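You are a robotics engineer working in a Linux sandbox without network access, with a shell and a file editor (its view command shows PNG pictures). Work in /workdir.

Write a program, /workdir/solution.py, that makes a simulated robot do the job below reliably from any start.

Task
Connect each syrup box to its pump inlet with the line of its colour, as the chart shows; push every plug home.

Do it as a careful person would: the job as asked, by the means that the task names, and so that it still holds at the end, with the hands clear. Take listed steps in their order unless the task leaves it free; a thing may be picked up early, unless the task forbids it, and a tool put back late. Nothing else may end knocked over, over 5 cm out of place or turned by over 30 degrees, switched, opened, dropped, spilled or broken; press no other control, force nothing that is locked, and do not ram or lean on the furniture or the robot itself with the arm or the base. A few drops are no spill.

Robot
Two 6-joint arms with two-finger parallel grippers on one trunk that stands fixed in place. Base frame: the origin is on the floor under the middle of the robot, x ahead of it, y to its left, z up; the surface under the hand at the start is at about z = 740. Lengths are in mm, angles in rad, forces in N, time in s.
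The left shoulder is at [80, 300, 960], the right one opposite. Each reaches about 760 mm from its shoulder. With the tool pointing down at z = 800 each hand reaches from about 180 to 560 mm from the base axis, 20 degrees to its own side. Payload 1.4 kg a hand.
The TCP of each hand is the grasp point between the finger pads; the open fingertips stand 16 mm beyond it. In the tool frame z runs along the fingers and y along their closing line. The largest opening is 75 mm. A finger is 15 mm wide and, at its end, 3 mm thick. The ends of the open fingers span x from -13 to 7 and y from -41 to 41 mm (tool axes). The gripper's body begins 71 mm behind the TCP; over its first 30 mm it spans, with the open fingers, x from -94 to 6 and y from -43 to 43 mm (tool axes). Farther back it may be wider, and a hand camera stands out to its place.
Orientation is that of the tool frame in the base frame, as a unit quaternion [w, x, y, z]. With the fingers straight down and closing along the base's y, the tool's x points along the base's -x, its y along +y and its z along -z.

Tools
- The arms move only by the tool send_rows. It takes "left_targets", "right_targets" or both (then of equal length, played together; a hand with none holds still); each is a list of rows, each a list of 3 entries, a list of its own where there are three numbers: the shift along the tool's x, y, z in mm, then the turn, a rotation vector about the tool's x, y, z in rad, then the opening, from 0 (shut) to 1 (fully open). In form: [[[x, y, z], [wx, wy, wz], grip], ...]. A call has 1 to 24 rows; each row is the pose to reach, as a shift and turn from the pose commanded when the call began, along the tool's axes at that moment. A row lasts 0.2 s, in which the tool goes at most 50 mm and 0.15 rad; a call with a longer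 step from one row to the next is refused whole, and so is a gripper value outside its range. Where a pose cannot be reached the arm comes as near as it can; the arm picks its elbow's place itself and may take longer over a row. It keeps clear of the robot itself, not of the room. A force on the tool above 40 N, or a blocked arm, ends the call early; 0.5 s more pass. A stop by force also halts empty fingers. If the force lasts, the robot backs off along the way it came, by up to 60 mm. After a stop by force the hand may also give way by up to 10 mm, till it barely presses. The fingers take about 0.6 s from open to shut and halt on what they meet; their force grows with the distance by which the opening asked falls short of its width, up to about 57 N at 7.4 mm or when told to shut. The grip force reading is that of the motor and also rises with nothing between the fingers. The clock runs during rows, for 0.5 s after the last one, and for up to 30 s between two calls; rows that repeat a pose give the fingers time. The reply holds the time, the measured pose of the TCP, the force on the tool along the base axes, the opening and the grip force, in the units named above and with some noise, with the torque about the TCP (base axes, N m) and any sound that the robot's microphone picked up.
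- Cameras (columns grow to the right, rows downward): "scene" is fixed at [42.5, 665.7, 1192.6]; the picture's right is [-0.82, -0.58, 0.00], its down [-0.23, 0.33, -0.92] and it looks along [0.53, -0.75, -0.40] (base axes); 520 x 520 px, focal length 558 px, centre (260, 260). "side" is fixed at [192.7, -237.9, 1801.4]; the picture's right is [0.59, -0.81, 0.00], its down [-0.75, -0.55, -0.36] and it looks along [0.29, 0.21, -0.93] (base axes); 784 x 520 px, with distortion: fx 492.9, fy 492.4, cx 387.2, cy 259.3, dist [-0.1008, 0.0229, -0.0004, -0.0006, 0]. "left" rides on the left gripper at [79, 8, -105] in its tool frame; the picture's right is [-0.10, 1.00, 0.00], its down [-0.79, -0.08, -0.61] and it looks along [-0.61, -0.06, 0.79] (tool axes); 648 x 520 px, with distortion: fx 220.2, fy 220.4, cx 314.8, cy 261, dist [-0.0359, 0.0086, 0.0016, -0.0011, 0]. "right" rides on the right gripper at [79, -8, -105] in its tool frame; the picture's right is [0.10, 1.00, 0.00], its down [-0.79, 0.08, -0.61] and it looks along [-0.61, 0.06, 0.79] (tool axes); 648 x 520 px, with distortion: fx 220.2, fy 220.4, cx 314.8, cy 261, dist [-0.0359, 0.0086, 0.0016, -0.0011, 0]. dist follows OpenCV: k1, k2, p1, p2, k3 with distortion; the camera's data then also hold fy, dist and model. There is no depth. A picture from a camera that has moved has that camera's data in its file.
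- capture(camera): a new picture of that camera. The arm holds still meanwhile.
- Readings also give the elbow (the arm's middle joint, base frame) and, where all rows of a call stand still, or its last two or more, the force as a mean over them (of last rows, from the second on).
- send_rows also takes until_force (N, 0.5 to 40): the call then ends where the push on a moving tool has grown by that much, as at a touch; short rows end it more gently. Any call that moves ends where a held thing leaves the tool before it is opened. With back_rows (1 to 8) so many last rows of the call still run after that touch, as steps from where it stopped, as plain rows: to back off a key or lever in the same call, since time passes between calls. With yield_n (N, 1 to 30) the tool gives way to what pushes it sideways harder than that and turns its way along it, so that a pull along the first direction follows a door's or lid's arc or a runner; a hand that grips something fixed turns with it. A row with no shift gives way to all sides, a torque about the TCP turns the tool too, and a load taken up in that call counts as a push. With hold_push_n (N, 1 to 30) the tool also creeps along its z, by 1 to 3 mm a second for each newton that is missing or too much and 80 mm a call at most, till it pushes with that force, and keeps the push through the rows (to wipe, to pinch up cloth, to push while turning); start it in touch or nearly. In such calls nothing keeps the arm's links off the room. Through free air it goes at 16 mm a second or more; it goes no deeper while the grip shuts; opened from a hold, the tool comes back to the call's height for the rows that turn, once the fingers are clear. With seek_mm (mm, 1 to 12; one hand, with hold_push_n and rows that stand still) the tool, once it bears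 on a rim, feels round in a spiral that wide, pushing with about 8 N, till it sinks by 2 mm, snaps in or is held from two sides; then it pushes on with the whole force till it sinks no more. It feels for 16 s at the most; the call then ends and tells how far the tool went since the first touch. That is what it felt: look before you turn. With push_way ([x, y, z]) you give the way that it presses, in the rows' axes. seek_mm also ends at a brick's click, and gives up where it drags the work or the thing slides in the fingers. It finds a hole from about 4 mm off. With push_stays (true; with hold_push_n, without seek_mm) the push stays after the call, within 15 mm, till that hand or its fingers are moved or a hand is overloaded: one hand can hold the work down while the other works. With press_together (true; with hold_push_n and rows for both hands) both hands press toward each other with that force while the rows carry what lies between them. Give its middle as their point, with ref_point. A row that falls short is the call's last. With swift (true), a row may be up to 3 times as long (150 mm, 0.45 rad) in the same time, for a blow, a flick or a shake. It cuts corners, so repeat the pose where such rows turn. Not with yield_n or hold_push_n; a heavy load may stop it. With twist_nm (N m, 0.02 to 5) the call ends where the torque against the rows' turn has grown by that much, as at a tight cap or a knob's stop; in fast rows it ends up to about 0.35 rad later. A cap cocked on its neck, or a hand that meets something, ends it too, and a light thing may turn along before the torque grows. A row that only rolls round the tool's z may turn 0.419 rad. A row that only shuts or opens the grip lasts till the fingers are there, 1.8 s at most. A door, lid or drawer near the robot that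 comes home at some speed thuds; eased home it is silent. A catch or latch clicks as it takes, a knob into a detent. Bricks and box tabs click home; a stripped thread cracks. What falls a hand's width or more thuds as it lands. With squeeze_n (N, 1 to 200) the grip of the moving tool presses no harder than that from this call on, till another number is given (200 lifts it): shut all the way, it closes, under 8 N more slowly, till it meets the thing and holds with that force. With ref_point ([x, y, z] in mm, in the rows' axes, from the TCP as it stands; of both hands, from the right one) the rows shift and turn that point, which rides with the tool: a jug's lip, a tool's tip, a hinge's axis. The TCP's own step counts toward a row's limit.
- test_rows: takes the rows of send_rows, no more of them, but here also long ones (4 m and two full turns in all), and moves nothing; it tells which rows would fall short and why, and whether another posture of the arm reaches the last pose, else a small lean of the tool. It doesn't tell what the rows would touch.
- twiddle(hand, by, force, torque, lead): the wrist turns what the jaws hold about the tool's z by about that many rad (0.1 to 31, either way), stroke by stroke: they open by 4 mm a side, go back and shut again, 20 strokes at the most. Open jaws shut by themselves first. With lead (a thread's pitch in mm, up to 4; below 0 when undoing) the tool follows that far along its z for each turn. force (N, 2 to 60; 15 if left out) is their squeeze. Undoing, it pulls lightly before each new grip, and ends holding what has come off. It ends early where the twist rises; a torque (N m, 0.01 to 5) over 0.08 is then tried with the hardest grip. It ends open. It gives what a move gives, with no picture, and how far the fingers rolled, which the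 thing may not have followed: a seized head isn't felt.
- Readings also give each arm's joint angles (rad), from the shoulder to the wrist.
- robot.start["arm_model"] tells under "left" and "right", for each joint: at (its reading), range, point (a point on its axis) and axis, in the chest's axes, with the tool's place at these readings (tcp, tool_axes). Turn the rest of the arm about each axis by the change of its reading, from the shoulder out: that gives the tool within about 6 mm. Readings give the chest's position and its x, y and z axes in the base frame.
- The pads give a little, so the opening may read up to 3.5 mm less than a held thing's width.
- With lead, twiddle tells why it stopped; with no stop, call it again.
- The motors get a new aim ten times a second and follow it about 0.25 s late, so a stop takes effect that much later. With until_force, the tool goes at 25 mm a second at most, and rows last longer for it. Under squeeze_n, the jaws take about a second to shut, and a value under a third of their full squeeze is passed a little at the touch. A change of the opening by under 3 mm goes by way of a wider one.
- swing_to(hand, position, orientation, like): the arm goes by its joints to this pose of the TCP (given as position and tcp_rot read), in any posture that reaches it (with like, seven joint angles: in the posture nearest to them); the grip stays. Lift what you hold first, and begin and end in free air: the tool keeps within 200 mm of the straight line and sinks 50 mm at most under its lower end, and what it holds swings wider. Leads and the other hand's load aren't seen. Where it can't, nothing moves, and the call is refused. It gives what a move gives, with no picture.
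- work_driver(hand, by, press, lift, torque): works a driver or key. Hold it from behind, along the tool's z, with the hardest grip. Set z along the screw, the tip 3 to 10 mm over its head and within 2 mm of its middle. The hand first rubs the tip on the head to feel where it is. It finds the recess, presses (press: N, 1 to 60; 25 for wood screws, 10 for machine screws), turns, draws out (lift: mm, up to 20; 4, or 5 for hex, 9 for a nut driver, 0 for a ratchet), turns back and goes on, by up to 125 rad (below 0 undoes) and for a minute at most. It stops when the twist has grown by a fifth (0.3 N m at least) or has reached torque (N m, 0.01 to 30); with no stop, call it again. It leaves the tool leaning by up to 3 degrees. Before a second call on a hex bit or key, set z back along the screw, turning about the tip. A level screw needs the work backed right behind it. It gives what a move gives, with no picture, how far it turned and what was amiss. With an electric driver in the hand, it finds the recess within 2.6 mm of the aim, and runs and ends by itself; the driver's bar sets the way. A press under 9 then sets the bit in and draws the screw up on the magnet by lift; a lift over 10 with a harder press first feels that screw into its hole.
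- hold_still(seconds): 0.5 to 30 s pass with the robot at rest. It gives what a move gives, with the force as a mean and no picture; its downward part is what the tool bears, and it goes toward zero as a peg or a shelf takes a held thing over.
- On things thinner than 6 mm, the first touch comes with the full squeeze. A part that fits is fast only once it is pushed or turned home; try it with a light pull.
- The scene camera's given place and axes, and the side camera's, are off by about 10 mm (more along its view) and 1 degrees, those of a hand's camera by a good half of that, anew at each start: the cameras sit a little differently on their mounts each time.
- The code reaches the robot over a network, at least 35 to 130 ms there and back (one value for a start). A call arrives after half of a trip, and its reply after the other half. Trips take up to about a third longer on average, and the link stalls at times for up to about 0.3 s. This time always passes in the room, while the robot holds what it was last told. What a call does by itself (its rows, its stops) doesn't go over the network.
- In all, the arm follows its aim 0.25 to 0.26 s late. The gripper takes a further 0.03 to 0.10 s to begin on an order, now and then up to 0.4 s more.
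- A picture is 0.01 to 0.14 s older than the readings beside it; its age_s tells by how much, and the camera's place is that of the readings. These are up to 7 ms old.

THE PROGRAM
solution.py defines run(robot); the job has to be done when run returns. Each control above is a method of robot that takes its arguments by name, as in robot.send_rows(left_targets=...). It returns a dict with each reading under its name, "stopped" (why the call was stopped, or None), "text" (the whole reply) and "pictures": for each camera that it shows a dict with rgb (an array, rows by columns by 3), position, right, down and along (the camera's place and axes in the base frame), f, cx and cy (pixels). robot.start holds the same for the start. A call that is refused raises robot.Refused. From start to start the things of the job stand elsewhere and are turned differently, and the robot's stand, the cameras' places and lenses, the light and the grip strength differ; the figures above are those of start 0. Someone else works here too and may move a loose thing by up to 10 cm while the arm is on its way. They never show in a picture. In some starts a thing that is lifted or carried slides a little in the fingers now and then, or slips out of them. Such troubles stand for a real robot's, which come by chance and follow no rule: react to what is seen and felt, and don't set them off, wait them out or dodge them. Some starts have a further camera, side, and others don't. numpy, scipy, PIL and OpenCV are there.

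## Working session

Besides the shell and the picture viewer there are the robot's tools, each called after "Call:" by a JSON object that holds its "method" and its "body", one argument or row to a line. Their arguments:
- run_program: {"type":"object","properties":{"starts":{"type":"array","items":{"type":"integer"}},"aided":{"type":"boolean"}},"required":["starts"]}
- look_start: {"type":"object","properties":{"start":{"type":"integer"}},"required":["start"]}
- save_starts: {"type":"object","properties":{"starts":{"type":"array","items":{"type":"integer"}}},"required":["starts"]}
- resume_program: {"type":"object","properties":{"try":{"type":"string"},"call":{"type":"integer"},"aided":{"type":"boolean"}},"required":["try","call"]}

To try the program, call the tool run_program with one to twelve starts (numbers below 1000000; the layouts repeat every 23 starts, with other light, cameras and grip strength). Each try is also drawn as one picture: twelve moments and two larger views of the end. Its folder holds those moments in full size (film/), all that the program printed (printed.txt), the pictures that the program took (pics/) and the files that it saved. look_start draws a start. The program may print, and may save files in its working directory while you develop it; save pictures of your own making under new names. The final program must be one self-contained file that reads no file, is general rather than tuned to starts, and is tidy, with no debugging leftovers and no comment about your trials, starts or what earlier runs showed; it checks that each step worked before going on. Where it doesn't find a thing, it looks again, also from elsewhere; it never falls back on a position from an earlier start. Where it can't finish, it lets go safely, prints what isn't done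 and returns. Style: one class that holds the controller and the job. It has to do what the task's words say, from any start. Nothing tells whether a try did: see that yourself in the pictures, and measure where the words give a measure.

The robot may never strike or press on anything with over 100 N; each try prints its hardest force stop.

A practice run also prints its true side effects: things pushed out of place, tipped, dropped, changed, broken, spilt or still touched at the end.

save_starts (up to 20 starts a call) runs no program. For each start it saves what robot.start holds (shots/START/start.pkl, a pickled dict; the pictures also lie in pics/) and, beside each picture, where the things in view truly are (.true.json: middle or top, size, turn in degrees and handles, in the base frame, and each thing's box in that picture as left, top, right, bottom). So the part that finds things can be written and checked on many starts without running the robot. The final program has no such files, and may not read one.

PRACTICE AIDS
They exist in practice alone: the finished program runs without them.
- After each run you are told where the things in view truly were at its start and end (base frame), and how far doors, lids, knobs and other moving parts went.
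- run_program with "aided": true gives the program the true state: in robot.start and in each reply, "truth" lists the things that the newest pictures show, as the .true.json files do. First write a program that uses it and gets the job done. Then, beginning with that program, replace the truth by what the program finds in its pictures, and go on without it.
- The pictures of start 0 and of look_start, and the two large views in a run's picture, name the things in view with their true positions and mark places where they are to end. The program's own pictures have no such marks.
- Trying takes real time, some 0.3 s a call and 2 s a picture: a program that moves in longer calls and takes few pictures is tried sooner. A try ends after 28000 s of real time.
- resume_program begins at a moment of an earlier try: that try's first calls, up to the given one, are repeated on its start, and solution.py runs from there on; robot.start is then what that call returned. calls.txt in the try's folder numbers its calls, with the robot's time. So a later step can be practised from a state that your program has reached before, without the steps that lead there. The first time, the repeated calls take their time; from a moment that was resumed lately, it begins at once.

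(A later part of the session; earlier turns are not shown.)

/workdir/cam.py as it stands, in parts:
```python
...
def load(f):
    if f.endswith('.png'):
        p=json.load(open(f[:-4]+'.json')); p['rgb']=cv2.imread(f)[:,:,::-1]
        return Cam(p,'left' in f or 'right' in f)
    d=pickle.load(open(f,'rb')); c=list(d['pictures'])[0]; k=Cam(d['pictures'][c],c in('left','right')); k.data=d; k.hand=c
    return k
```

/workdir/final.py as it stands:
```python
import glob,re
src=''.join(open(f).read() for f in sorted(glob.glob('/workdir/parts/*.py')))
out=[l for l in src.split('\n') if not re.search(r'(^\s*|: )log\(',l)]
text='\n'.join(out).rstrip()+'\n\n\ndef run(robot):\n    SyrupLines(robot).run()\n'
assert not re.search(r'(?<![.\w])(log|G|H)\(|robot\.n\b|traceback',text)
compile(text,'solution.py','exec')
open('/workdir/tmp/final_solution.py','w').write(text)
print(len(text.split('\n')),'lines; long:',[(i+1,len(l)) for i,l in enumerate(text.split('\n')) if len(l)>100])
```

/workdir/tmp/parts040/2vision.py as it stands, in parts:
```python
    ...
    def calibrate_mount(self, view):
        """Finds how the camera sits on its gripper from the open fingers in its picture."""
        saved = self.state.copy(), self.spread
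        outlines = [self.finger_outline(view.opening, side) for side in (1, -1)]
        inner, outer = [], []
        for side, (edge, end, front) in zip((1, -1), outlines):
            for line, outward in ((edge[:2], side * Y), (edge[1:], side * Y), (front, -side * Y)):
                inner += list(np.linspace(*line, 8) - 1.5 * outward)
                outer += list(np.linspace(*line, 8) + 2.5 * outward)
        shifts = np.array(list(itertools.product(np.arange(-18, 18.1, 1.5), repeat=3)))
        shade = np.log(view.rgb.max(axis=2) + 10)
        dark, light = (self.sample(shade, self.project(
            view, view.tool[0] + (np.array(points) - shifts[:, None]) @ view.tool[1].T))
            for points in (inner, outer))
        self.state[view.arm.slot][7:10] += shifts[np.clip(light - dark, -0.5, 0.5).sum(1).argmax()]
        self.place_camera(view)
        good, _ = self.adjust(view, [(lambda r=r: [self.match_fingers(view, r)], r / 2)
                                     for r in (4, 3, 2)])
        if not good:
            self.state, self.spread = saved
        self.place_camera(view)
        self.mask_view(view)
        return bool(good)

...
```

```bash
cd /workdir && cat parts/3plugs.py parts/4chart.py
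```

```text
    # ------------------------------------------------------------------- plugs

    def barrel_outline(self, view, centre, axis):
        """Points of a barrel's silhouette, with the directions along and out of it."""
        sight = view.eye - centre
        ahead = sight @ axis
        up = self.unit(sight - ahead * axis)
        aside = np.cross(axis, up)
        graze = np.arccos(min(BARREL_RADIUS / max(sight @ up, 1e-6), 1.0))
        angles = (np.arange(40) - 19.5) * np.pi / 20
        spokes = np.outer(np.cos(angles), up) + np.outer(np.sin(angles), aside)
        facing = np.abs(angles) < graze
        rows = []
        for end in (1, -1):
            lid_shown = end * ahead > BARREL_END
            for spoke in spokes[facing != lid_shown]:
                rows.append([end * BARREL_END * axis + BARREL_RADIUS * spoke,
                             np.cross(axis, spoke), spoke + end * axis])
        for side in (1, -1):
            spoke = np.cos(graze) * up + side * np.sin(graze) * aside
            for along in np.linspace(2 - BARREL_END, BARREL_END - 2, 9):
                rows.append([along * axis + BARREL_RADIUS * spoke, axis, spoke])
        points, along, outward = np.transpose(rows, (1, 0, 2))
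        return centre + points, along, outward

    def barrel_shown(self, view, centre, axis, points):
        """Which outline points neither the fingers nor the plug's thin ends cover."""
        position, turn = view.tool
        free = self.in_sight(view, points, view.hand)
        free |= (points - position) @ turn[:, 0] > TIP[0] + 1
        rays = self.unit(points - view.eye)
        toward = np.sign((view.eye - centre) @ axis)
        for along in (17, 21, 25, 29):
            spot = centre + toward * along * axis - view.eye
            free &= np.linalg.norm(np.cross(rays, spot), axis=1) > 6.2
        return free

    def fit_plug(self, view, colour, centre, axis, doubt):
        """Fits a plug's barrel to a picture, from a guess.

        doubt tells how far the guess may be off: along the axis, aside and upward,
        then in heading and in pitch. The result's fit is the share of the outline seen.
        """
        aside = self.unit(np.cross(Z, axis))
        frame = np.array([axis, aside, np.cross(axis, aside)])
        change, stiffness = np.zeros(5), np.diag(np.array(doubt, float) ** -2)
        plug = Record(colour=colour, centre=centre, axis=axis)
        for reach in (6, 5, 4, 3, 2, 1.5, 1.5):
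            points, along, outward = self.barrel_outline(view, plug.centre, plug.axis)
            found, normals, sure = self.find_edges(view, colour, points, along, outward, reach)
            shown = self.barrel_shown(view, plug.centre, plug.axis, points)
            misfit, rates = self.misfit(view, points, found, normals)
            rates = rates @ frame.T
            table = np.c_[rates, rates[:, 1:] * ((points - plug.centre) @ plug.axis)[:, None]]
            table[:, 3:] -= rates[:, :1] * ((points - plug.centre) @ frame[1:].T)
            weighted = table.T * (sure & shown) / (1 + (2 * misfit / reach) ** 2) ** 2 / 0.4 ** 2
            change -= np.linalg.solve(weighted @ table + stiffness,
                                      weighted @ misfit + stiffness @ change)
            plug.centre = centre + change[:3] @ frame
            plug.axis = self.unit(axis + change[3:] @ frame[1:])
        plug.fit = np.sum(sure & shown & (np.abs(misfit) < 0.7)) / max(shown.sum(), 20)
        return plug

    def plug_at(self, view, port):
        """The best fit of a plug that sticks in a port, home or not."""
        centre, axis = self.seat(port)
        return max((self.fit_plug(view, port.colour, centre - out * axis, axis,
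                                  (4, 1.5, 1, 0.04, 0.04)) for out in (2, 10)),
                   key=lambda plug: plug.fit)

    def map_table(self, view):
        """Notes where each colour lies on the table, and what of the table is in sight."""
        solids = []
        for name in self.found:
            foot, axes = self.front(name)
            corners = np.array(list(itertools.product((0, 1), (-0.5, 0.5), (0.19, 1))))
            solids.append(foot + corners * SIZES[name] @ axes.T)
        view.blocked = np.maximum(view.hidden, self.cover(view, solids))
        view.loose = {colour: view.maps[colour] * (1 - view.blocked) for colour in COLOURS}

    def hoses(self, view, colour):
        """How much of a line a picture shows on each cell of the grid."""
        return self.sample(view.loose[colour], self.project(view, GRID + 4 * Z))

    def plug_scores(self, view, colour, centres, headings):
        """How like a lying plug the picture is at each centre and heading, up to about 1."""
        axes = self.level(headings)
        sight = self.unit(view.eye - centres.mean(axis=0))
        across = self.unit(np.cross(axes, sight))

        def seen(image, alongs, asides):
            offsets = (np.reshape(alongs, (-1, 1, 1, 1)) * axes
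                       + np.reshape(asides, (-1, 1, 1)) * across)
            return self.sample(image, self.project(view, centres[:, None, None, None] + offsets))

        own = view.loose[colour]
        barrel = seen(own, (-12, -6, 0, 6, 12), (-6, 0, 6)).mean(axis=(1, 2))
        flanks = seen(own, (-12, -4, 4, 12), (-12.5, 12.5)).mean(axis=(1, 2))
        necks = seen(own, (-26, -21, 21, 26), (-8, 8)).mean(axis=(1, 2))
        bare = sum(seen(own, (19 * end, 23 * end, 27 * end), 0).min(axis=(1, 2)) for end in (1, -1))
        hose = seen(own, (-34, -41, -48, -55), (-3, 0, 3)).max(axis=2).mean(axis=1)
        beyond = seen(own, (28, 34, 41, 48), (-3, 0, 3)).max(axis=2).mean(axis=1)
        nozzle, ferrule = (seen(view.maps["grey"], (20 * end, 25 * end), 0).mean(axis=(1, 2))
                           for end in (1, -1))
        return (0.7 * (barrel - flanks) - 0.2 * (necks + bare) + 0.22 * (hose - beyond)
                + 0.08 * np.tanh((nozzle - ferrule) / 40))

    def find_plugs(self, view, colour):
        """The plugs of a colour that lie on the table in a picture."""
        plugs = []
        for centre in self.blobs(view, view.loose[colour], BARREL_RADIUS)[:12]:
            headings = np.arange(0, 360, 10) * DEG
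            for step in (3.0, 1.0):
                centres = centre + step * np.mgrid[-2:3, -2:3, 0:1].reshape(3, -1).T
                scores = self.plug_scores(view, colour, centres, headings)
                i, j = np.unravel_index(scores.argmax(), scores.shape)
                centre, headings = centres[i], headings[j] + np.arange(-8, 9, 2) * DEG
            if scores.max() > 0.45:
                plug = self.fit_plug(view, colour, centre, self.level(headings[4]),
                                     (3, 3, 0.3, 0.06, 0.01))
                plug.quality = scores.max() + plug.fit / 2
                plug.distance = np.linalg.norm(centre - view.eye)
                plugs.append(plug)
        return plugs

    # ------------------------------------------------------------------- chart

    @staticmethod
    def glyph(ink):
        """A digit's ink, set upright and scaled by its moments, as a unit vector."""
        m = cv2.moments(ink)
        size = np.sqrt(m["mu02"] / m["m00"]) / 6
        slant = m["mu11"] / m["mu02"] * size
        warp = np.array([[size, slant, m["m10"] / m["m00"] - 14 * (size + slant)],
                         [0, size, m["m01"] / m["m00"] - 14 * size]])
        small = cv2.warpAffine(ink, warp, (29, 29), flags=cv2.INTER_LINEAR | cv2.WARP_INVERSE_MAP)
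        small = cv2.GaussianBlur(small, (0, 0), 1.2) - cv2.GaussianBlur(small, (0, 0), 4)
        return small.ravel() / np.linalg.norm(small)

    def read_chart(self, view):
        """Adds up how much the digit beside each colour's line looks like 1 to 5."""
        foot, axes = self.front("pump")
        up, aside = np.mgrid[320:-90:-1, 250:-320:-1]
        sheet = np.stack([202 + 0.47 * up, aside, 135 + 0.88 * up], -1)  # it leans back
        pixels = self.project(view, foot + sheet @ axes.T)
        blocked = self.sample(view.blocked, pixels, 1.0) > 0.5
        light = self.sample(view.rgb.max(axis=2), pixels)
        ink = 1 - light / (cv2.morphologyEx(light, cv2.MORPH_CLOSE, np.ones((25, 25))) + 1)
        bold = cv2.morphologyEx(np.uint8((ink > 0.3) | blocked), cv2.MORPH_OPEN, np.ones((3, 3)))
        _, marks, boxes, middles = cv2.connectedComponentsWithStats(bold)
        digits = np.flatnonzero((boxes[:, 3] > 21) & (boxes[:, 3] < 42) & (boxes[:, 2] < 36))
        types = np.array([
            self.glyph(cv2.polylines(np.zeros((90, 90), np.float32),
                                     [20 + 2 * np.int32(stroke).reshape(-1, 2)], False, 1, 8))
            for stroke in DIGITS])
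        for row, colour in enumerate(COLOURS):
            _, parts, sizes, _ = cv2.connectedComponentsWithStats(
                np.uint8(self.sample(view.loose[colour], pixels) > 0.5))
            if len(digits) == 0 or len(sizes) < 2 or sizes[1:, 4].max() < 300:
                continue
            spots = np.argwhere(parts == 1 + sizes[1:, 4].argmax())[:, ::-1]
            gaps = middles[digits] - spots[spots[:, 0] > spots[:, 0].max() - 20].mean(axis=0)
            for digit in digits[(np.abs(gaps[:, 1]) < 18) & (gaps[:, 0] > 15) & (gaps[:, 0] < 110)]:
                own = cv2.dilate(np.float32(marks == digit), np.ones((3, 3)))
                likeness = types @ self.glyph(np.float32(own * ink))
                self.chart[row] += likeness - likeness.mean()

    def inlets(self):
        """The index of each colour's inlet, or None while the chart is not read beyond doubt."""
        rows, best = linear_sum_assignment(-self.chart)
        totals = sorted(self.chart[rows, order].sum() for order in itertools.permutations(rows))
        return dict(zip(COLOURS, best)) if totals[-1] - totals[-2] > 0.25 else None
```

```bash
cd /workdir && python3 final.py && cp tmp/final_solution.py solution.py && python3 - <<'EOF'
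import ast,re
src=open('/workdir/solution.py').read(); t=ast.parse(src)
names=[n.id for a in t.body if isinstance(a,ast.Assign) for tg in a.targets for n in ast.walk(tg) if isinstance(n,ast.Name)]
print('unused const',[n for n in names if len(re.findall(r'\b%s\b'%n,src))<2])
cls=[c for c in t.body if isinstance(c,ast.ClassDef)][0]
print('unused meth',[f.name for f in cls.body if isinstance(f,ast.FunctionDef) and not re.search(r'\.%s\b'%f.name,src)])
for f in cls.body:
    if isinstance(f,ast.FunctionDef):
        st={n.id for n in ast.walk(f) if isinstance(n,ast.Name) and isinstance(n.ctx,ast.Store)}|{a.arg for a in f.args.args}
        ld={n.id for n in ast.walk(f) if isinstance(n,ast.Name) and isinstance(n.ctx,ast.Load)}
        u=st-ld-{'_','self'}
        if u: print(f.name,u)
print(max((f.end_lineno-f.lineno,f.name) for f in cls.body if isinstance(f,ast.FunctionDef)))
EOF
grep -n "open(\|print(\|truth\|import " solution.py; grep -n "def line_up" -A24 solution.py; tail -32 solution.py
```

```text
1753 lines; long: []
unused const []
unused meth ['__init__']
calibrate_mount {'end'}
(42, 'choose_spot')
7:import itertools
8:from types import SimpleNamespace as Record
10:import cv2
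11:import numpy as np
12:from scipy.optimize import linear_sum_assignment
13:from scipy.spatial.transform import Rotation
1740:        print("Not done: " + "; ".join(missing) if missing else "Every plug snapped home.")
1747:            print(f"Stopped early: {error}")
1409:    def line_up(self, arm, port, run_up):
1410-        """Brings the plug's tip close before its port, looking as it goes.
1411-
1412-        Gives False if the port is lost from sight or a caught line holds the hand back.
1413-        """
1414-        if not self.move(arm, self.port_pose(arm.held, port, 20), pace=20):
1415-            return False
1416-        for gap, gain, tolerance in ((11, 0.85, 4.0), (5, 0.55, 1.5)):
1417-            for _ in range(4):
1418-                if not self.land(arm, self.port_pose(arm.held, port, gap, AIM), run_up, gain):
1419-                    return False
1420-                astray = np.linalg.norm(self.tip_offset(arm, port)[1:] - AIM)
1421-                if astray < tolerance:
1422-                    break
1423-            if astray > tolerance + 4:
1424-                return False
1425-            self.loosen(port.front, 0.5, 0.005)
1426-            view = self.look(arm)
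1427-        self.measure_hold(view, close=True)
1428-        return port.front in view.seen and self.holds(arm) and self.serves(arm, port, arm.held)
1429-
1430-    def touch(self, arm, port, offset, run_up):
1431-        """Runs the plug's tip against a socket, and so learns how far off the plug is held."""
1432-        for _ in range(4):
1433-            if not self.land(arm, self.port_pose(arm.held, port, -OVERRUN, offset), run_up, 0):
                else:
                    self.handle(plug, port, grasp)
            elif left and idle % len(OUTLOOKS) == 1 and idle > 1:
                self.fish(min(left, key=lambda port: port.tries), pairs)

    def finish(self):
        """Lets go, takes the hands clear and tells what is not done."""
        for arm in self.arms.values():
            if arm.held:
                self.lower(arm)
            elif arm.opening == 0:
                self.let_go(arm, 45 * Z)
            if self.pose(arm)[0][2] < TABLE + 150:
                self.station(arm, *APART)
        missing = [f"{name} front not found" for name in FRONTS if name not in self.found]
        if not self.inlets():
            missing.append("chart not read")
        missing += [f"{port.colour} line not home in the {port.front} socket"
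                    for port in self.ports if not port.done]
        print("Not done: " + "; ".join(missing) if missing else "Every plug snapped home.")

    def run(self):
        try:
            self.survey()
            self.work()
        except (self.robot.Refused, ValueError, LookupError, cv2.error) as error:
            print(f"Stopped early: {error}")
        self.finish()


def run(robot):
    SyrupLines(robot).run()
```

```bash
cd /workdir && sed -i 's/for side, (edge, end, front) in zip/for side, (edge, _, front) in zip/' parts/2vision.py && python3 final.py && cp tmp/final_solution.py solution.py && cp solution.py tmp/final_041.py && md5sum solution.py
```

```text
1753 lines; long: []
a6361c7b22540b4742d370a70f4f5662  solution.py
```

Call:
{"method": "run_program", "body": {
  "starts": [11504,11506,11508,11509,11510,11512,11513,11516,11517,11520,11521,11518]
}}

```text
start 11504: the program ran to its end; ended at 665 s after 443 calls; force stops 0; side effects: none; picture: runs/041_start11504/film.png
truly, at the start (base frame, mm): red line middle [375.0, -137.0, 744.0]; red plug middle [369.0, 165.0, 749.0], turned -179.0 degrees; red plug middle [383.0, -439.0, 749.0], turned 2.0 degrees; yellow line middle [443.0, -114.0, 744.0]; yellow plug middle [433.0, 189.0, 749.0], turned 2.0 degrees; yellow plug middle [452.0, -415.0, 749.0], turned -179.0 degrees; blue line middle [278.0, -60.0, 744.0]; blue plug middle [286.0, 242.0, 749.0], turned 6.0 degrees; blue plug middle [271.0, -362.0, 749.0], turned 1.0 degrees; orange line middle [404.0, -25.0, 744.0]; orange plug middle [403.0, 278.0, 749.0], turned 1.0 degrees; orange plug middle [403.0, -326.0, 749.0], turned 179.0 degrees; green line middle [346.0, -55.0, 744.0]; green plug middle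 [348.0, 248.0, 749.0], turned 179.0 degrees; green plug middle [344.0, -356.0, 749.0], turned 0.0 degrees; tonic syrup box middle [570.0, -185.0, 807.0], turned -90.0 degrees
truly, at the end (base frame, mm): red line middle [342.0, 158.0, 760.0]; red plug middle [476.0, 342.0, 784.0], turned 91.0 degrees; red plug middle [483.0, 12.0, 785.0], turned 91.0 degrees; yellow line middle [365.0, 21.0, 762.0]; yellow plug middle [474.0, 212.0, 785.0], turned -91.0 degrees; yellow plug middle [483.0, -34.0, 785.0], turned 98.0 degrees; blue line middle [339.0, -50.0, 759.0]; blue plug middle [483.0, 104.0, 785.0], turned -85.0 degrees; blue plug middle [483.0, -185.0, 785.0], turned 99.0 degrees; orange line middle [367.0, -95.0, 759.0]; orange plug middle [483.0, 58.0, 785.0], turned 88.0 degrees; orange plug middle [483.0, -310.0, 785.0], turned -92.0 degrees; green line middle [353.0, -245.0, 761.0]; green plug middle [483.0, -80.0, 785.0], turned -89.0 degrees; green plug middle [483.0, -435.0, 785.0], turned -89.0 degrees; cola syrup box middle [564.0, 355.0, 807.0], turned -82.0 degrees
Every plug snapped home.

start 11506: the program ran to its end; ended at 662 s after 451 calls; force stops 0; side effects: none; picture: runs/041_start11506/film.png
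truly, at the start (base frame, mm): red line middle [368.0, -71.0, 744.0]; red plug middle [368.0, 231.0, 749.0], turned 180.0 degrees; red plug middle [369.0, -373.0, 749.0], turned 1.0 degrees; yellow line middle [453.0, 20.0, 744.0]; yellow plug middle [459.0, 322.0, 749.0], turned -1.0 degrees; yellow plug middle [444.0, -282.0, 749.0], turned 178.0 degrees; blue line middle [282.0, -110.0, 744.0]; blue plug middle [292.0, 192.0, 749.0], turned 6.0 degrees; blue plug middle [273.0, -412.0, 749.0], turned 1.0 degrees; orange line middle [397.0, 20.0, 744.0]; orange plug middle [398.0, 322.0, 749.0], turned 0.0 degrees; orange plug middle [394.0, -282.0, 749.0], turned 179.0 degrees; green line middle [316.0, 31.0, 744.0]; green plug middle [318.0, 333.0, 749.0], turned 179.0 degrees; green plug middle [316.0, -271.0, 749.0], turned 0.0 degrees; syrup pump unit middle [570.0, 62.0, 800.0], turned -90.0 degrees
truly, at the end (base frame, mm): red line middle [374.0, 171.0, 764.0]; red plug middle [483.0, 385.0, 785.0], turned 90.0 degrees; red plug middle [483.0, 62.0, 785.0], turned 91.0 degrees; yellow line middle [371.0, 81.0, 761.0]; yellow plug middle [483.0, 260.0, 785.0], turned 83.0 degrees; yellow plug middle [483.0, 16.0, 785.0], turned -142.0 degrees; blue line middle [341.0, -8.0, 758.0]; blue plug middle [483.0, 154.0, 785.0], turned -85.0 degrees; blue plug middle [483.0, -135.0, 785.0], turned -90.0 degrees; orange line middle [362.0, -61.0, 758.0]; orange plug middle [483.0, 108.0, 785.0], turned -89.0 degrees; orange plug middle [483.0, -260.0, 785.0], turned -90.0 degrees; green line middle [386.0, -153.0, 774.0]; green plug middle [483.0, -29.0, 785.0], turned 87.0 degrees; green plug middle [483.0, -385.0, 785.0], turned 95.0 degrees; mango syrup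 box middle [571.0, -260.0, 807.0], turned -90.0 degrees
Every plug snapped home.

start 11508: the program ran to its end; ended at 685 s after 479 calls; force stops 0; side effects: none; picture: runs/041_start11508/film.png
truly, at the start (base frame, mm): red line middle [367.0, -115.0, 744.0]; red plug middle [368.0, 187.0, 749.0], turned 179.0 degrees; red plug middle [368.0, -417.0, 749.0], turned 1.0 degrees; yellow line middle [442.0, -127.0, 744.0]; yellow plug middle [440.0, 175.0, 749.0], turned 1.0 degrees; yellow plug middle [443.0, -429.0, 749.0], turned 180.0 degrees; blue line middle [276.0, -128.0, 744.0]; blue plug middle [282.0, 174.0, 749.0], turned 6.0 degrees; blue plug middle [270.0, -430.0, 749.0], turned 1.0 degrees; orange line middle [420.0, 16.0, 744.0]; orange plug middle [423.0, 318.0, 749.0], turned 0.0 degrees; orange plug middle [414.0, -286.0, 749.0], turned 179.0 degrees; green line middle [318.0, -103.0, 744.0]; green plug middle [320.0, 199.0, 749.0], turned 179.0 degrees; green plug middle [317.0, -405.0, 749.0], turned 0.0 degrees; cola syrup box middle [570.0, 285.0, 807.0], turned -90.0 degrees
truly, at the end (base frame, mm): red line middle [385.0, 61.0, 767.0]; red plug middle [483.0, 285.0, 785.0], turned -90.0 degrees; red plug middle [483.0, -38.0, 785.0], turned 90.0 degrees; yellow line middle [361.0, -15.0, 759.0]; yellow plug middle [483.0, 160.0, 785.0], turned 91.0 degrees; yellow plug middle [483.0, -84.0, 785.0], turned 91.0 degrees; blue line middle [339.0, -87.0, 759.0]; blue plug middle [483.0, 54.0, 785.0], turned -90.0 degrees; blue plug middle [483.0, -235.0, 785.0], turned -89.0 degrees; orange line middle [368.0, -148.0, 757.0]; orange plug middle [483.0, 8.0, 785.0], turned 89.0 degrees; orange plug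 middle [483.0, -360.0, 785.0], turned -91.0 degrees; green line middle [369.0, -262.0, 764.0]; green plug middle [483.0, -129.0, 785.0], turned 87.0 degrees; green plug middle [479.0, -479.0, 785.0], turned 90.0 degrees; cola syrup box middle [571.0, 285.0, 807.0], turned -90.0 degrees
Every plug snapped home.

start 11509: the program ran to its end; ended at 623 s after 422 calls; force stops 0; side effects: none; picture: runs/041_start11509/film.png
truly, at the start (base frame, mm): red line middle [455.0, -146.0, 744.0]; red plug middle [410.0, 152.0, 749.0], turned -173.0 degrees; red plug middle [498.0, -444.0, 749.0], turned 5.0 degrees; yellow line middle [479.0, -93.0, 747.0]; yellow plug middle [521.0, 207.0, 749.0], turned -12.0 degrees; yellow plug middle [453.0, -393.0, 749.0], turned 171.0 degrees; blue line middle [334.0, -20.0, 744.0]; blue plug middle [345.0, 281.0, 749.0], turned 5.0 degrees; blue plug middle [323.0, -322.0, 749.0], turned 0.0 degrees; orange line middle [490.0, 37.0, 744.0]; orange plug middle [460.0, 338.0, 749.0], turned 5.0 degrees; orange plug middle [517.0, -263.0, 749.0], turned -175.0 degrees; green line middle [366.0, -118.0, 744.0]; green plug middle [367.0, 185.0, 749.0], turned 179.0 degrees; green plug middle [367.0, -419.0, 749.0], turned 1.0 degrees; tonic syrup box middle [620.0, -185.0, 807.0], turned -90.0 degrees
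truly, at the end (base frame, mm): red line middle [392.0, 146.0, 759.0]; red plug middle [525.0, 336.0, 785.0], turned 108.0 degrees; red plug middle [533.0, 12.0, 785.0], turned 91.0 degrees; yellow line middle [412.0, 24.0, 762.0]; yellow plug middle [533.0, 210.0, 785.0], turned -89.0 degrees; yellow plug middle [533.0, -34.0, 785.0], turned 90.0 degrees; blue line middle [389.0, -45.0, 759.0]; blue plug middle [533.0, 104.0, 785.0], turned 85.0 degrees; blue plug middle [533.0, -185.0, 785.0], turned -91.0 degrees; orange line middle [427.0, -88.0, 761.0]; orange plug middle [533.0, 58.0, 785.0], turned 89.0 degrees; orange plug middle [533.0, -310.0, 785.0], turned -90.0 degrees; green line middle [405.0, -242.0, 759.0]; green plug middle [533.0, -80.0, 785.0], turned -87.0 degrees; green plug middle [533.0, -435.0, 785.0], turned -89.0 degrees; cola syrup box middle [610.0, 358.0, 807.0], turned -76.0 degrees
Every plug snapped home.

start 11510: the program ran to its end; ended at 682 s after 467 calls; force stops 0; side effects: none; picture: runs/041_start11510/film.png
truly, at the start (base frame, mm): red line middle [366.0, -116.0, 746.0]; red plug middle [368.0, 186.0, 749.0], turned 179.0 degrees; red plug middle [368.0, -417.0, 749.0], turned 1.0 degrees; yellow line middle [454.0, -116.0, 744.0]; yellow plug middle [452.0, 186.0, 749.0], turned 1.0 degrees; yellow plug middle [453.0, -418.0, 749.0], turned 180.0 degrees; blue line middle [282.0, -171.0, 744.0]; blue plug middle [289.0, 131.0, 749.0], turned 6.0 degrees; blue plug middle [274.0, -473.0, 749.0], turned 1.0 degrees; orange line middle [412.0, -64.0, 744.0]; orange plug middle [413.0, 238.0, 749.0], turned 0.0 degrees; orange plug middle [409.0, -366.0, 749.0], turned 179.0 degrees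; green line middle [381.0, -211.0, 744.0]; green plug middle [333.0, 86.0, 749.0], turned -172.0 degrees; green plug middle [417.0, -509.0, 749.0], turned 9.0 degrees; cola syrup box middle [548.0, 289.0, 807.0], turned -91.0 degrees
truly, at the end (base frame, mm): red line middle [393.0, 57.0, 769.0]; red plug middle [477.0, 290.0, 785.0], turned -90.0 degrees; red plug middle [483.0, -38.0, 785.0], turned 90.0 degrees; yellow line middle [362.0, -8.0, 758.0]; yellow plug middle [483.0, 160.0, 785.0], turned 86.0 degrees; yellow plug middle [483.0, -84.0, 785.0], turned 123.0 degrees; blue line middle [341.0, -101.0, 758.0]; blue plug middle [483.0, 54.0, 785.0], turned -67.0 degrees; blue plug middle [483.0, -235.0, 785.0], turned 91.0 degrees; orange line middle [368.0, -148.0, 757.0]; orange plug middle [483.0, 8.0, 785.0], turned -88.0 degrees; orange plug middle [483.0, -360.0, 785.0], turned -95.0 degrees; green line middle [364.0, -279.0, 762.0]; green plug middle [483.0, -129.0, 785.0], turned -86.0 degrees; green plug middle [483.0, -485.0, 785.0], turned -92.0 degrees; mango syrup box middle [571.0, -360.0, 807.0], turned -90.0 degrees
Every plug snapped home.

start 11512: the program ran to its end; ended at 589 s after 398 calls; force stops 0; side effects: none; picture: runs/041_start11512/film.png
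truly, at the start (base frame, mm): red line middle [400.0, 6.0, 744.0]; red plug middle [442.0, 304.0, 749.0], turned 172.0 degrees; red plug middle [361.0, -292.0, 749.0], turned -6.0 degrees; yellow line middle [458.0, -188.0, 744.0]; yellow plug middle [454.0, 114.0, 749.0], turned 1.0 degrees; yellow plug middle [461.0, -490.0, 749.0], turned -180.0 degrees; blue line middle [298.0, -193.0, 744.0]; blue plug middle [301.0, 109.0, 749.0], turned 10.0 degrees; blue plug middle [296.0, -495.0, 749.0], turned 3.0 degrees; orange line middle [400.0, -94.0, 745.0]; orange plug middle [384.0, 199.0, 749.0], turned -15.0 degrees; orange plug middle [396.0, -387.0, 749.0], turned 152.0 degrees; green line middle [329.0, -106.0, 744.0]; green plug middle [343.0, 196.0, 749.0], turned 177.0 degrees; green plug middle [315.0, -408.0, 749.0], turned -2.0 degrees; cola syrup box middle [558.0, 293.0, 807.0], turned -87.0 degrees
truly, at the end (base frame, mm): red line middle [375.0, 70.0, 762.0]; red plug middle [481.0, 289.0, 785.0], turned -87.0 degrees; red plug middle [483.0, -38.0, 785.0], turned 90.0 degrees; yellow line middle [352.0, -10.0, 763.0]; yellow plug middle [483.0, 160.0, 785.0], turned -92.0 degrees; yellow plug middle [483.0, -84.0, 785.0], turned 91.0 degrees; blue line middle [340.0, -94.0, 758.0]; blue plug middle [483.0, 54.0, 785.0], turned -88.0 degrees; blue plug middle [483.0, -235.0, 785.0], turned -92.0 degrees; orange line middle [377.0, -136.0, 759.0]; orange plug middle [483.0, 8.0, 785.0], turned -89.0 degrees; orange plug middle [483.0, -360.0, 785.0], turned 91.0 degrees; green line middle [351.0, -300.0, 759.0]; green plug middle [483.0, -130.0, 785.0], turned -85.0 degrees; green plug middle [483.0, -485.0, 785.0], turned -91.0 degrees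; cola syrup box middle [569.0, 293.0, 807.0], turned -87.0 degrees
Every plug snapped home.

start 11513: the program ran to its end; ended at 618 s after 434 calls; force stops 0; side effects: none; picture: runs/041_start11513/film.png
truly, at the start (base frame, mm): red line middle [367.0, -65.0, 744.0]; red plug middle [368.0, 237.0, 749.0], turned 179.0 degrees; red plug middle [368.0, -367.0, 749.0], turned 1.0 degrees; yellow line middle [460.0, -113.0, 744.0]; yellow plug middle [457.0, 190.0, 749.0], turned 1.0 degrees; yellow plug middle [461.0, -414.0, 749.0], turned 180.0 degrees; blue line middle [295.0, -65.0, 744.0]; blue plug middle [295.0, 237.0, 749.0], turned 6.0 degrees; blue plug middle [295.0, -367.0, 749.0], turned 2.0 degrees; orange line middle [427.0, 29.0, 744.0]; orange plug middle [452.0, 330.0, 749.0], turned -5.0 degrees; orange plug middle [399.0, -271.0, 749.0], turned 174.0 degrees; green line middle [326.0, 33.0, 744.0]; green plug middle [327.0, 336.0, 749.0], turned 179.0 degrees; green plug middle [327.0, -268.0, 749.0], turned 1.0 degrees; tonic syrup box middle [570.0, -185.0, 807.0], turned -90.0 degrees
truly, at the end (base frame, mm): red line middle [376.0, 118.0, 762.0]; red plug middle [483.0, 335.0, 785.0], turned -90.0 degrees; red plug middle [483.0, 12.0, 785.0], turned -90.0 degrees; yellow line middle [357.0, 44.0, 761.0]; yellow plug middle [483.0, 210.0, 785.0], turned 87.0 degrees; yellow plug middle [483.0, -34.0, 785.0], turned 92.0 degrees; blue line middle [339.0, -48.0, 757.0]; blue plug middle [483.0, 104.0, 785.0], turned -87.0 degrees; blue plug middle [483.0, -185.0, 785.0], turned -91.0 degrees; orange line middle [371.0, -92.0, 760.0]; orange plug middle [483.0, 59.0, 785.0], turned 89.0 degrees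; orange plug middle [483.0, -310.0, 785.0], turned -89.0 degrees; green line middle [385.0, -204.0, 771.0]; green plug middle [483.0, -80.0, 785.0], turned 89.0 degrees; green plug middle [483.0, -435.0, 785.0], turned -90.0 degrees; mango syrup box middle [571.0, -310.0, 807.0], turned -90.0 degrees
Every plug snapped home.

start 11516: the program ran to its end; ended at 701 s after 459 calls; force stops 0; side effects: none; picture: runs/041_start11516/film.png
truly, at the start (base frame, mm): red line middle [419.0, 33.0, 745.0]; red plug middle [482.0, 325.0, 749.0], turned 160.0 degrees; red plug middle [418.0, -267.0, 749.0], turned 1.0 degrees; yellow line middle [495.0, 92.0, 744.0]; yellow plug middle [498.0, 394.0, 749.0], turned 3.0 degrees; yellow plug middle [489.0, -210.0, 749.0], turned 179.0 degrees; blue line middle [345.0, 66.0, 744.0]; blue plug middle [345.0, 368.0, 749.0], turned 8.0 degrees; blue plug middle [346.0, -236.0, 749.0], turned 3.0 degrees; orange line middle [438.0, 161.0, 744.0]; orange plug middle [405.0, 461.0, 749.0], turned 4.0 degrees; orange plug middle [443.0, -139.0, 749.0], turned 170.0 degrees; green line middle [382.0, 65.0, 744.0]; green plug middle [383.0, 367.0, 749.0], turned 179.0 degrees; green plug middle [382.0, -237.0, 749.0], turned 1.0 degrees; syrup pump unit middle [620.0, 112.0, 800.0], turned -90.0 degrees
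truly, at the end (base frame, mm): red line middle [437.0, 211.0, 763.0]; red plug middle [532.0, 437.0, 785.0], turned -88.0 degrees; red plug middle [533.0, 112.0, 785.0], turned 91.0 degrees; yellow line middle [406.0, 134.0, 761.0]; yellow plug middle [533.0, 310.0, 785.0], turned -92.0 degrees; yellow plug middle [533.0, 66.0, 785.0], turned 101.0 degrees; blue line middle [389.0, 55.0, 758.0]; blue plug middle [533.0, 204.0, 785.0], turned -87.0 degrees; blue plug middle [533.0, -85.0, 785.0], turned -91.0 degrees; orange line middle [433.0, 16.0, 762.0]; orange plug middle [533.0, 158.0, 785.0], turned -90.0 degrees; orange plug middle [533.0, -210.0, 785.0], turned 89.0 degrees; green line middle [427.0, -115.0, 769.0]; green plug middle [533.0, 20.0, 785.0], turned 86.0 degrees; green plug middle [533.0, -342.0, 785.0], turned 86.0 degrees; lemon syrup box middle [621.0, 310.0, 807.0], turned -90.0 degrees
Every plug snapped home.

start 11517: the program ran to its end; ended at 622 s after 416 calls; force stops 0; side effects: none; picture: runs/041_start11517/film.png
truly, at the start (base frame, mm): red line middle [417.0, 35.0, 744.0]; red plug middle [419.0, 337.0, 749.0], turned 179.0 degrees; red plug middle [418.0, -267.0, 749.0], turned 1.0 degrees; yellow line middle [488.0, 40.0, 744.0]; yellow plug middle [487.0, 342.0, 749.0], turned 1.0 degrees; yellow plug middle [487.0, -262.0, 749.0], turned 179.0 degrees; blue line middle [329.0, 4.0, 744.0]; blue plug middle [321.0, 306.0, 749.0], turned 9.0 degrees; blue plug middle [338.0, -298.0, 749.0], turned 4.0 degrees; orange line middle [456.0, 123.0, 744.0]; orange plug middle [443.0, 425.0, 749.0], turned 3.0 degrees; orange plug middle [465.0, -179.0, 749.0], turned -178.0 degrees; green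 line middle [373.0, 112.0, 744.0]; green plug middle [356.0, 414.0, 749.0], turned -177.0 degrees; green plug middle [390.0, -189.0, 749.0], turned 4.0 degrees; syrup pump unit middle [620.0, 112.0, 800.0], turned -90.0 degrees
truly, at the end (base frame, mm): red line middle [426.0, 213.0, 762.0]; red plug middle [527.0, 433.0, 784.0], turned -89.0 degrees; red plug middle [533.0, 112.0, 785.0], turned 90.0 degrees; yellow line middle [405.0, 137.0, 762.0]; yellow plug middle [533.0, 310.0, 785.0], turned -89.0 degrees; yellow plug middle [533.0, 66.0, 785.0], turned 112.0 degrees; blue line middle [389.0, 59.0, 758.0]; blue plug middle [533.0, 204.0, 785.0], turned -88.0 degrees; blue plug middle [533.0, -85.0, 785.0], turned -91.0 degrees; orange line middle [428.0, 13.0, 759.0]; orange plug middle [533.0, 158.0, 785.0], turned -90.0 degrees; orange plug middle [533.0, -210.0, 785.0], turned -91.0 degrees; green line middle [429.0, -107.0, 770.0]; green plug middle [533.0, 20.0, 785.0], turned 88.0 degrees; green plug middle [528.0, -340.0, 785.0], turned 87.0 degrees; ginger syrup box middle [616.0, -348.0, 807.0], turned -95.0 degrees
Every plug snapped home.

start 11520: the program ran to its end; ended at 638 s after 429 calls; force stops 0; side effects: none; picture: runs/041_start11520/film.png
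truly, at the start (base frame, mm): red line middle [417.0, 35.0, 744.0]; red plug middle [419.0, 337.0, 749.0], turned 179.0 degrees; red plug middle [418.0, -267.0, 749.0], turned 1.0 degrees; yellow line middle [488.0, 34.0, 744.0]; yellow plug middle [488.0, 337.0, 749.0], turned 1.0 degrees; yellow plug middle [488.0, -267.0, 749.0], turned 179.0 degrees; blue line middle [345.0, 35.0, 744.0]; blue plug middle [345.0, 337.0, 749.0], turned 6.0 degrees; blue plug middle [345.0, -267.0, 749.0], turned 2.0 degrees; orange line middle [454.0, 136.0, 744.0]; orange plug middle [431.0, 437.0, 749.0], turned 1.0 degrees; orange plug middle [436.0, -161.0, 749.0], turned 163.0 degrees; green line middle [382.0, 65.0, 744.0]; green plug middle [383.0, 367.0, 749.0], turned 179.0 degrees; green plug middle [382.0, -237.0, 749.0], turned 1.0 degrees; cola syrup box middle [593.0, 452.0, 807.0], turned -80.0 degrees
truly, at the end (base frame, mm): red line middle [428.0, 212.0, 762.0]; red plug middle [525.0, 440.0, 785.0], turned -80.0 degrees; red plug middle [533.0, 112.0, 785.0], turned -90.0 degrees; yellow line middle [400.0, 147.0, 759.0]; yellow plug middle [533.0, 310.0, 785.0], turned 90.0 degrees; yellow plug middle [533.0, 66.0, 785.0], turned 108.0 degrees; blue line middle [389.0, 53.0, 759.0]; blue plug middle [533.0, 204.0, 785.0], turned 11.0 degrees; blue plug middle [533.0, -85.0, 785.0], turned -91.0 degrees; orange line middle [438.0, 21.0, 763.0]; orange plug middle [533.0, 158.0, 785.0], turned -91.0 degrees; orange plug middle [533.0, -210.0, 785.0], turned -90.0 degrees; green line middle [428.0, -112.0, 766.0]; green plug middle [533.0, 20.0, 785.0], turned 88.0 degrees; green plug middle [532.0, -340.0, 785.0], turned 88.0 degrees; ginger syrup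 box middle [620.0, -340.0, 807.0], turned -90.0 degrees
Every plug snapped home.

start 11521: the program ran to its end; ended at 628 s after 427 calls; force stops 0; side effects: none; picture: runs/041_start11521/film.png
truly, at the start (base frame, mm): red line middle [367.0, -15.0, 744.0]; red plug middle [369.0, 287.0, 749.0], turned 179.0 degrees; red plug middle [368.0, -317.0, 749.0], turned 1.0 degrees; yellow line middle [468.0, 13.0, 744.0]; yellow plug middle [469.0, 315.0, 749.0], turned 0.0 degrees; yellow plug middle [465.0, -289.0, 749.0], turned 179.0 degrees; blue line middle [294.0, -1.0, 744.0]; blue plug middle [297.0, 301.0, 749.0], turned 7.0 degrees; blue plug middle [291.0, -304.0, 749.0], turned 2.0 degrees; orange line middle [423.0, 15.0, 744.0]; orange plug middle [428.0, 317.0, 749.0], turned -1.0 degrees; orange plug middle [415.0, -287.0, 749.0], turned 178.0 degrees; green line middle [336.0, 81.0, 744.0]; green plug middle [358.0, 382.0, 749.0], turned 175.0 degrees; green plug middle [314.0, -220.0, 749.0], turned -4.0 degrees; tonic syrup box middle [570.0, -135.0, 807.0], turned -90.0 degrees
truly, at the end (base frame, mm): red line middle [390.0, 157.0, 765.0]; red plug middle [483.0, 384.0, 784.0], turned 91.0 degrees; red plug middle [483.0, 62.0, 785.0], turned 90.0 degrees; yellow line middle [363.0, 103.0, 758.0]; yellow plug middle [483.0, 260.0, 785.0], turned 83.0 degrees; yellow plug middle [483.0, 16.0, 785.0], turned 91.0 degrees; blue line middle [339.0, 5.0, 758.0]; blue plug middle [483.0, 154.0, 785.0], turned -88.0 degrees; blue plug middle [483.0, -135.0, 785.0], turned -91.0 degrees; orange line middle [384.0, -35.0, 760.0]; orange plug middle [483.0, 108.0, 785.0], turned 87.0 degrees; orange plug middle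 [483.0, -260.0, 785.0], turned -91.0 degrees; green line middle [365.0, -175.0, 761.0]; green plug middle [483.0, -30.0, 785.0], turned 88.0 degrees; green plug middle [479.0, -391.0, 785.0], turned 100.0 degrees; lemon syrup box middle [571.0, 260.0, 807.0], turned -90.0 degrees
Every plug snapped home.

start 11518: the program ran to its end; ended at 825 s after 594 calls; force stops 1, the hardest at 40 N; side effects: none; picture: runs/041_start11518/film.png
truly, at the start (base frame, mm): red line middle [376.0, -122.0, 746.0]; red plug middle [357.0, 178.0, 750.0], turned -3.0 degrees; red plug middle [396.0, -423.0, 749.0], turned -178.0 degrees; yellow line middle [453.0, -104.0, 744.0]; yellow plug middle [460.0, 198.0, 749.0], turned -1.0 degrees; yellow plug middle [443.0, -406.0, 749.0], turned 178.0 degrees; blue line middle [286.0, -64.0, 744.0]; blue plug middle [293.0, 238.0, 749.0], turned 6.0 degrees; blue plug middle [280.0, -366.0, 749.0], turned 1.0 degrees; orange line middle [415.0, 49.0, 744.0]; orange plug middle [429.0, 351.0, 749.0], turned -4.0 degrees; orange plug middle [438.0, -249.0, 749.0], turned -165.0 degrees; green line middle [360.0, -26.0, 745.0]; green plug middle [386.0, 274.0, 749.0], turned 173.0 degrees; green plug middle [341.0, -326.0, 749.0], turned -5.0 degrees; tonic syrup box middle [570.0, -185.0, 807.0], turned -90.0 degrees
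truly, at the end (base frame, mm): red line middle [409.0, 98.0, 777.0]; red plug middle [481.0, 339.0, 785.0], turned -86.0 degrees; red plug middle [483.0, 12.0, 785.0], turned -93.0 degrees; yellow line middle [376.0, 25.0, 757.0]; yellow plug middle [483.0, 210.0, 785.0], turned 89.0 degrees; yellow plug middle [483.0, -34.0, 785.0], turned 92.0 degrees; blue line middle [385.0, -103.0, 765.0]; blue plug middle [483.0, 104.0, 785.0], turned -82.0 degrees; blue plug middle [483.0, -185.0, 785.0], turned -91.0 degrees; orange line middle [378.0, -141.0, 755.0]; orange plug middle [483.0, 58.0, 785.0], turned -60.0 degrees; orange plug middle [482.0, -310.0, 785.0], turned 93.0 degrees; green line middle [407.0, -190.0, 776.0]; green plug middle [483.0, -79.0, 785.0], turned 89.0 degrees; green plug middle [476.0, -444.0, 785.0], turned -107.0 degrees; mango syrup box middle [571.0, -310.0, 807.0], turned -90.0 degrees
Every plug snapped home.
```

```bash
cd /workdir && ls runs/041_start11504 runs/041_start11504/film | head -40; ls runs/041_start11504/pics | tail -8; tail -5 runs/041_start11504/calls.txt | cut -c1-250; for d in runs/041_*; do echo $d thud $(grep -c thud $d/calls.txt) left $(grep -c 'left the tool' $d/calls.txt) snap $(grep -c snap $d/calls.txt); done
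```

```text
runs/041_start11504:
calls.txt
film
film.png
pics
printed.txt
solution.py

runs/041_start11504/film:
00_0s.png
01_26s.png
02_64s.png
03_87s.png
04_128s.png
05_161s.png
06_226s.png
07_279s.png
08_387s.png
09_480s.png
10_626s.png
11_665s.png
475_right.json
475_right.png
478_right.json
478_right.png
491_right.json
491_right.png
493_left.json
493_left.png
439 661.6 s send_rows
440 662.8 s send_rows
441 662.9 s capture
442 664.6 s send_rows
443 664.7 s capture
runs/041_start11504 thud 0 left 0 snap 0
runs/041_start11506 thud 0 left 0 snap 0
runs/041_start11508 thud 0 left 0 snap 0
runs/041_start11509 thud 0 left 0 snap 0
runs/041_start11510 thud 0 left 0 snap 0
runs/041_start11512 thud 0 left 0 snap 0
runs/041_start11513 thud 0 left 0 snap 0
runs/041_start11516 thud 0 left 0 snap 0
runs/041_start11517 thud 0 left 0 snap 0
runs/041_start11518 thud 0 left 0 snap 0
runs/041_start11520 thud 0 left 0 snap 0
runs/041_start11521 thud 0 left 0 snap 0
```

View /workdir/runs/041_start11504/film.png

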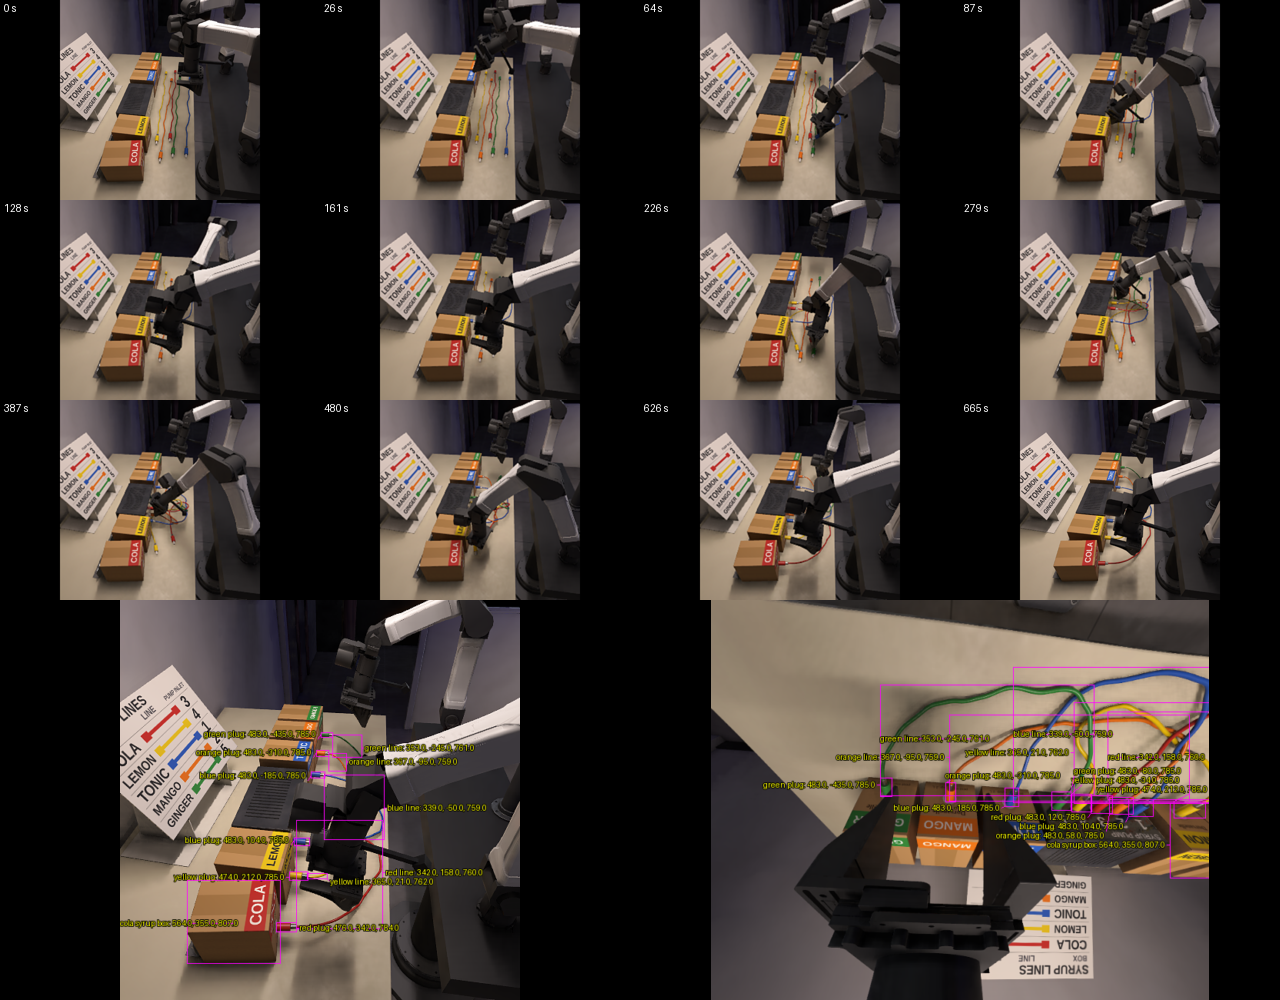

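```bash
cd /workdir && cat > /tmp/q.py <<'EOF'
import glob,json,cv2,numpy as np
cases=[(11504,(474,212)),(11504,(476,342)),(11508,(479,-479)),(11509,(525,336)),(11510,(477,290)),(11517,(527,433)),(11517,(528,-340)),(11520,(525,440)),(11521,(479,-391)),(11518,(476,-444))]
T=[]
for s,(x,y) in cases:
    h='left' if y>0 else 'right'
    f=sorted(glob.glob('/workdir/runs/041_start%d/pics/*_%s.png'%(s,h)))[-1]; c=json.load(open(f[:-3]+'json')); im=cv2.imread(f)
    d=np.array([x,y,785.])-c['position']; z=d@c['along']; u=c['cx']+c['f']*(d@c['right'])/z; v=c['cy']+c['f']*(d@c['down'])/z
    t=cv2.resize(cv2.getRectSubPix(im,(110,110),(u,v+8))[::-1,::-1],(330,330),interpolation=cv2.INTER_CUBIC)
    cv2.putText(t,'%d %s'%(s,(x,y)),(4,320),0,.55,(0,0,0),2); T.append(t)
cv2.imwrite('/workdir/tmp/a.jpg',np.vstack([np.hstack(T[:5]),np.hstack(T[5:])]))
EOF
python3 /tmp/q.py
```

```text
(no output)
```

View /workdir/tmp/a.jpg

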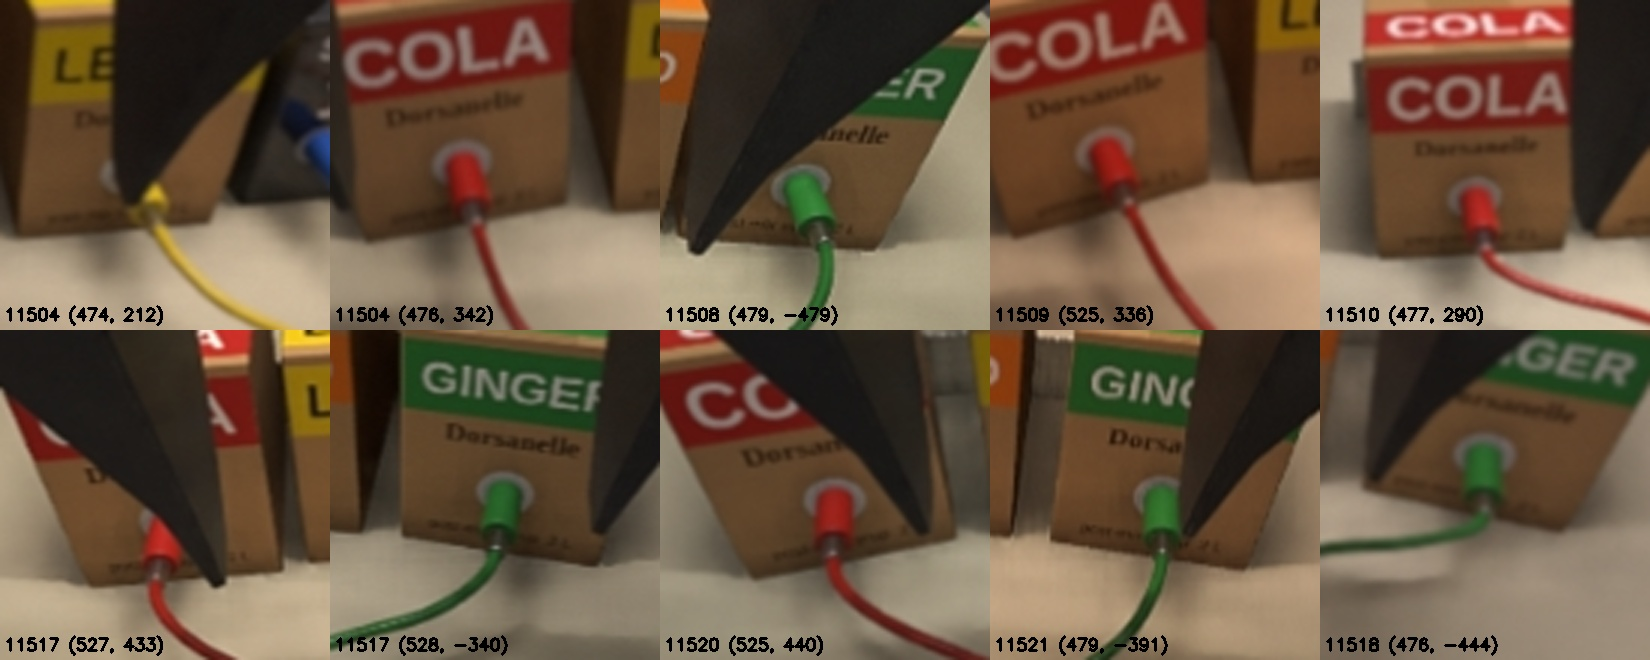

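```bash
cd /workdir && cat > /tmp/q.py <<'EOF'
import glob,json,cv2,numpy as np
T=[]
for s,(x,y) in [(11504,(474,212)),(11517,(527,433))]:
    D='/workdir/runs/041_start%d/'%s
    L=sorted(glob.glob(D+'pics/*_left.png'))
    fs=[(sorted(glob.glob(D+'film/*.png'))[-1],sorted(glob.glob(D+'pics/*_scene.json'))[0])]+[(f,f[:-3]+'json') for f in [sorted(glob.glob(D+'pics/*_right.png'))[-1],L[-3],L[-5],L[-6]]]
    for f,j in fs:
        c=json.load(open(j)); im=cv2.imread(f)
        d=np.array([x,y,785.])-c['position']; z=d@c['along']; u=c['cx']+c['f']*(d@c['right'])/z; v=c['cy']+c['f']*(d@c['down'])/z
        t=cv2.getRectSubPix(im,(120,120),(float(np.clip(u,0,im.shape[1]-1)),float(np.clip(v,0,519))))
        t=cv2.resize(t if 'scene' in j else t[::-1,::-1],(330,330),interpolation=cv2.INTER_CUBIC)
        cv2.putText(t,'%d %s'%(s,f.split('/')[-1]),(4,320),0,.55,(255,255,255),1); T.append(t)
cv2.imwrite('/workdir/tmp/a.jpg',np.vstack([np.hstack(T[:5]),np.hstack(T[5:])]))
EOF
python3 /tmp/q.py; md5sum solution.py
```

```text
a6361c7b22540b4742d370a70f4f5662  solution.py
```

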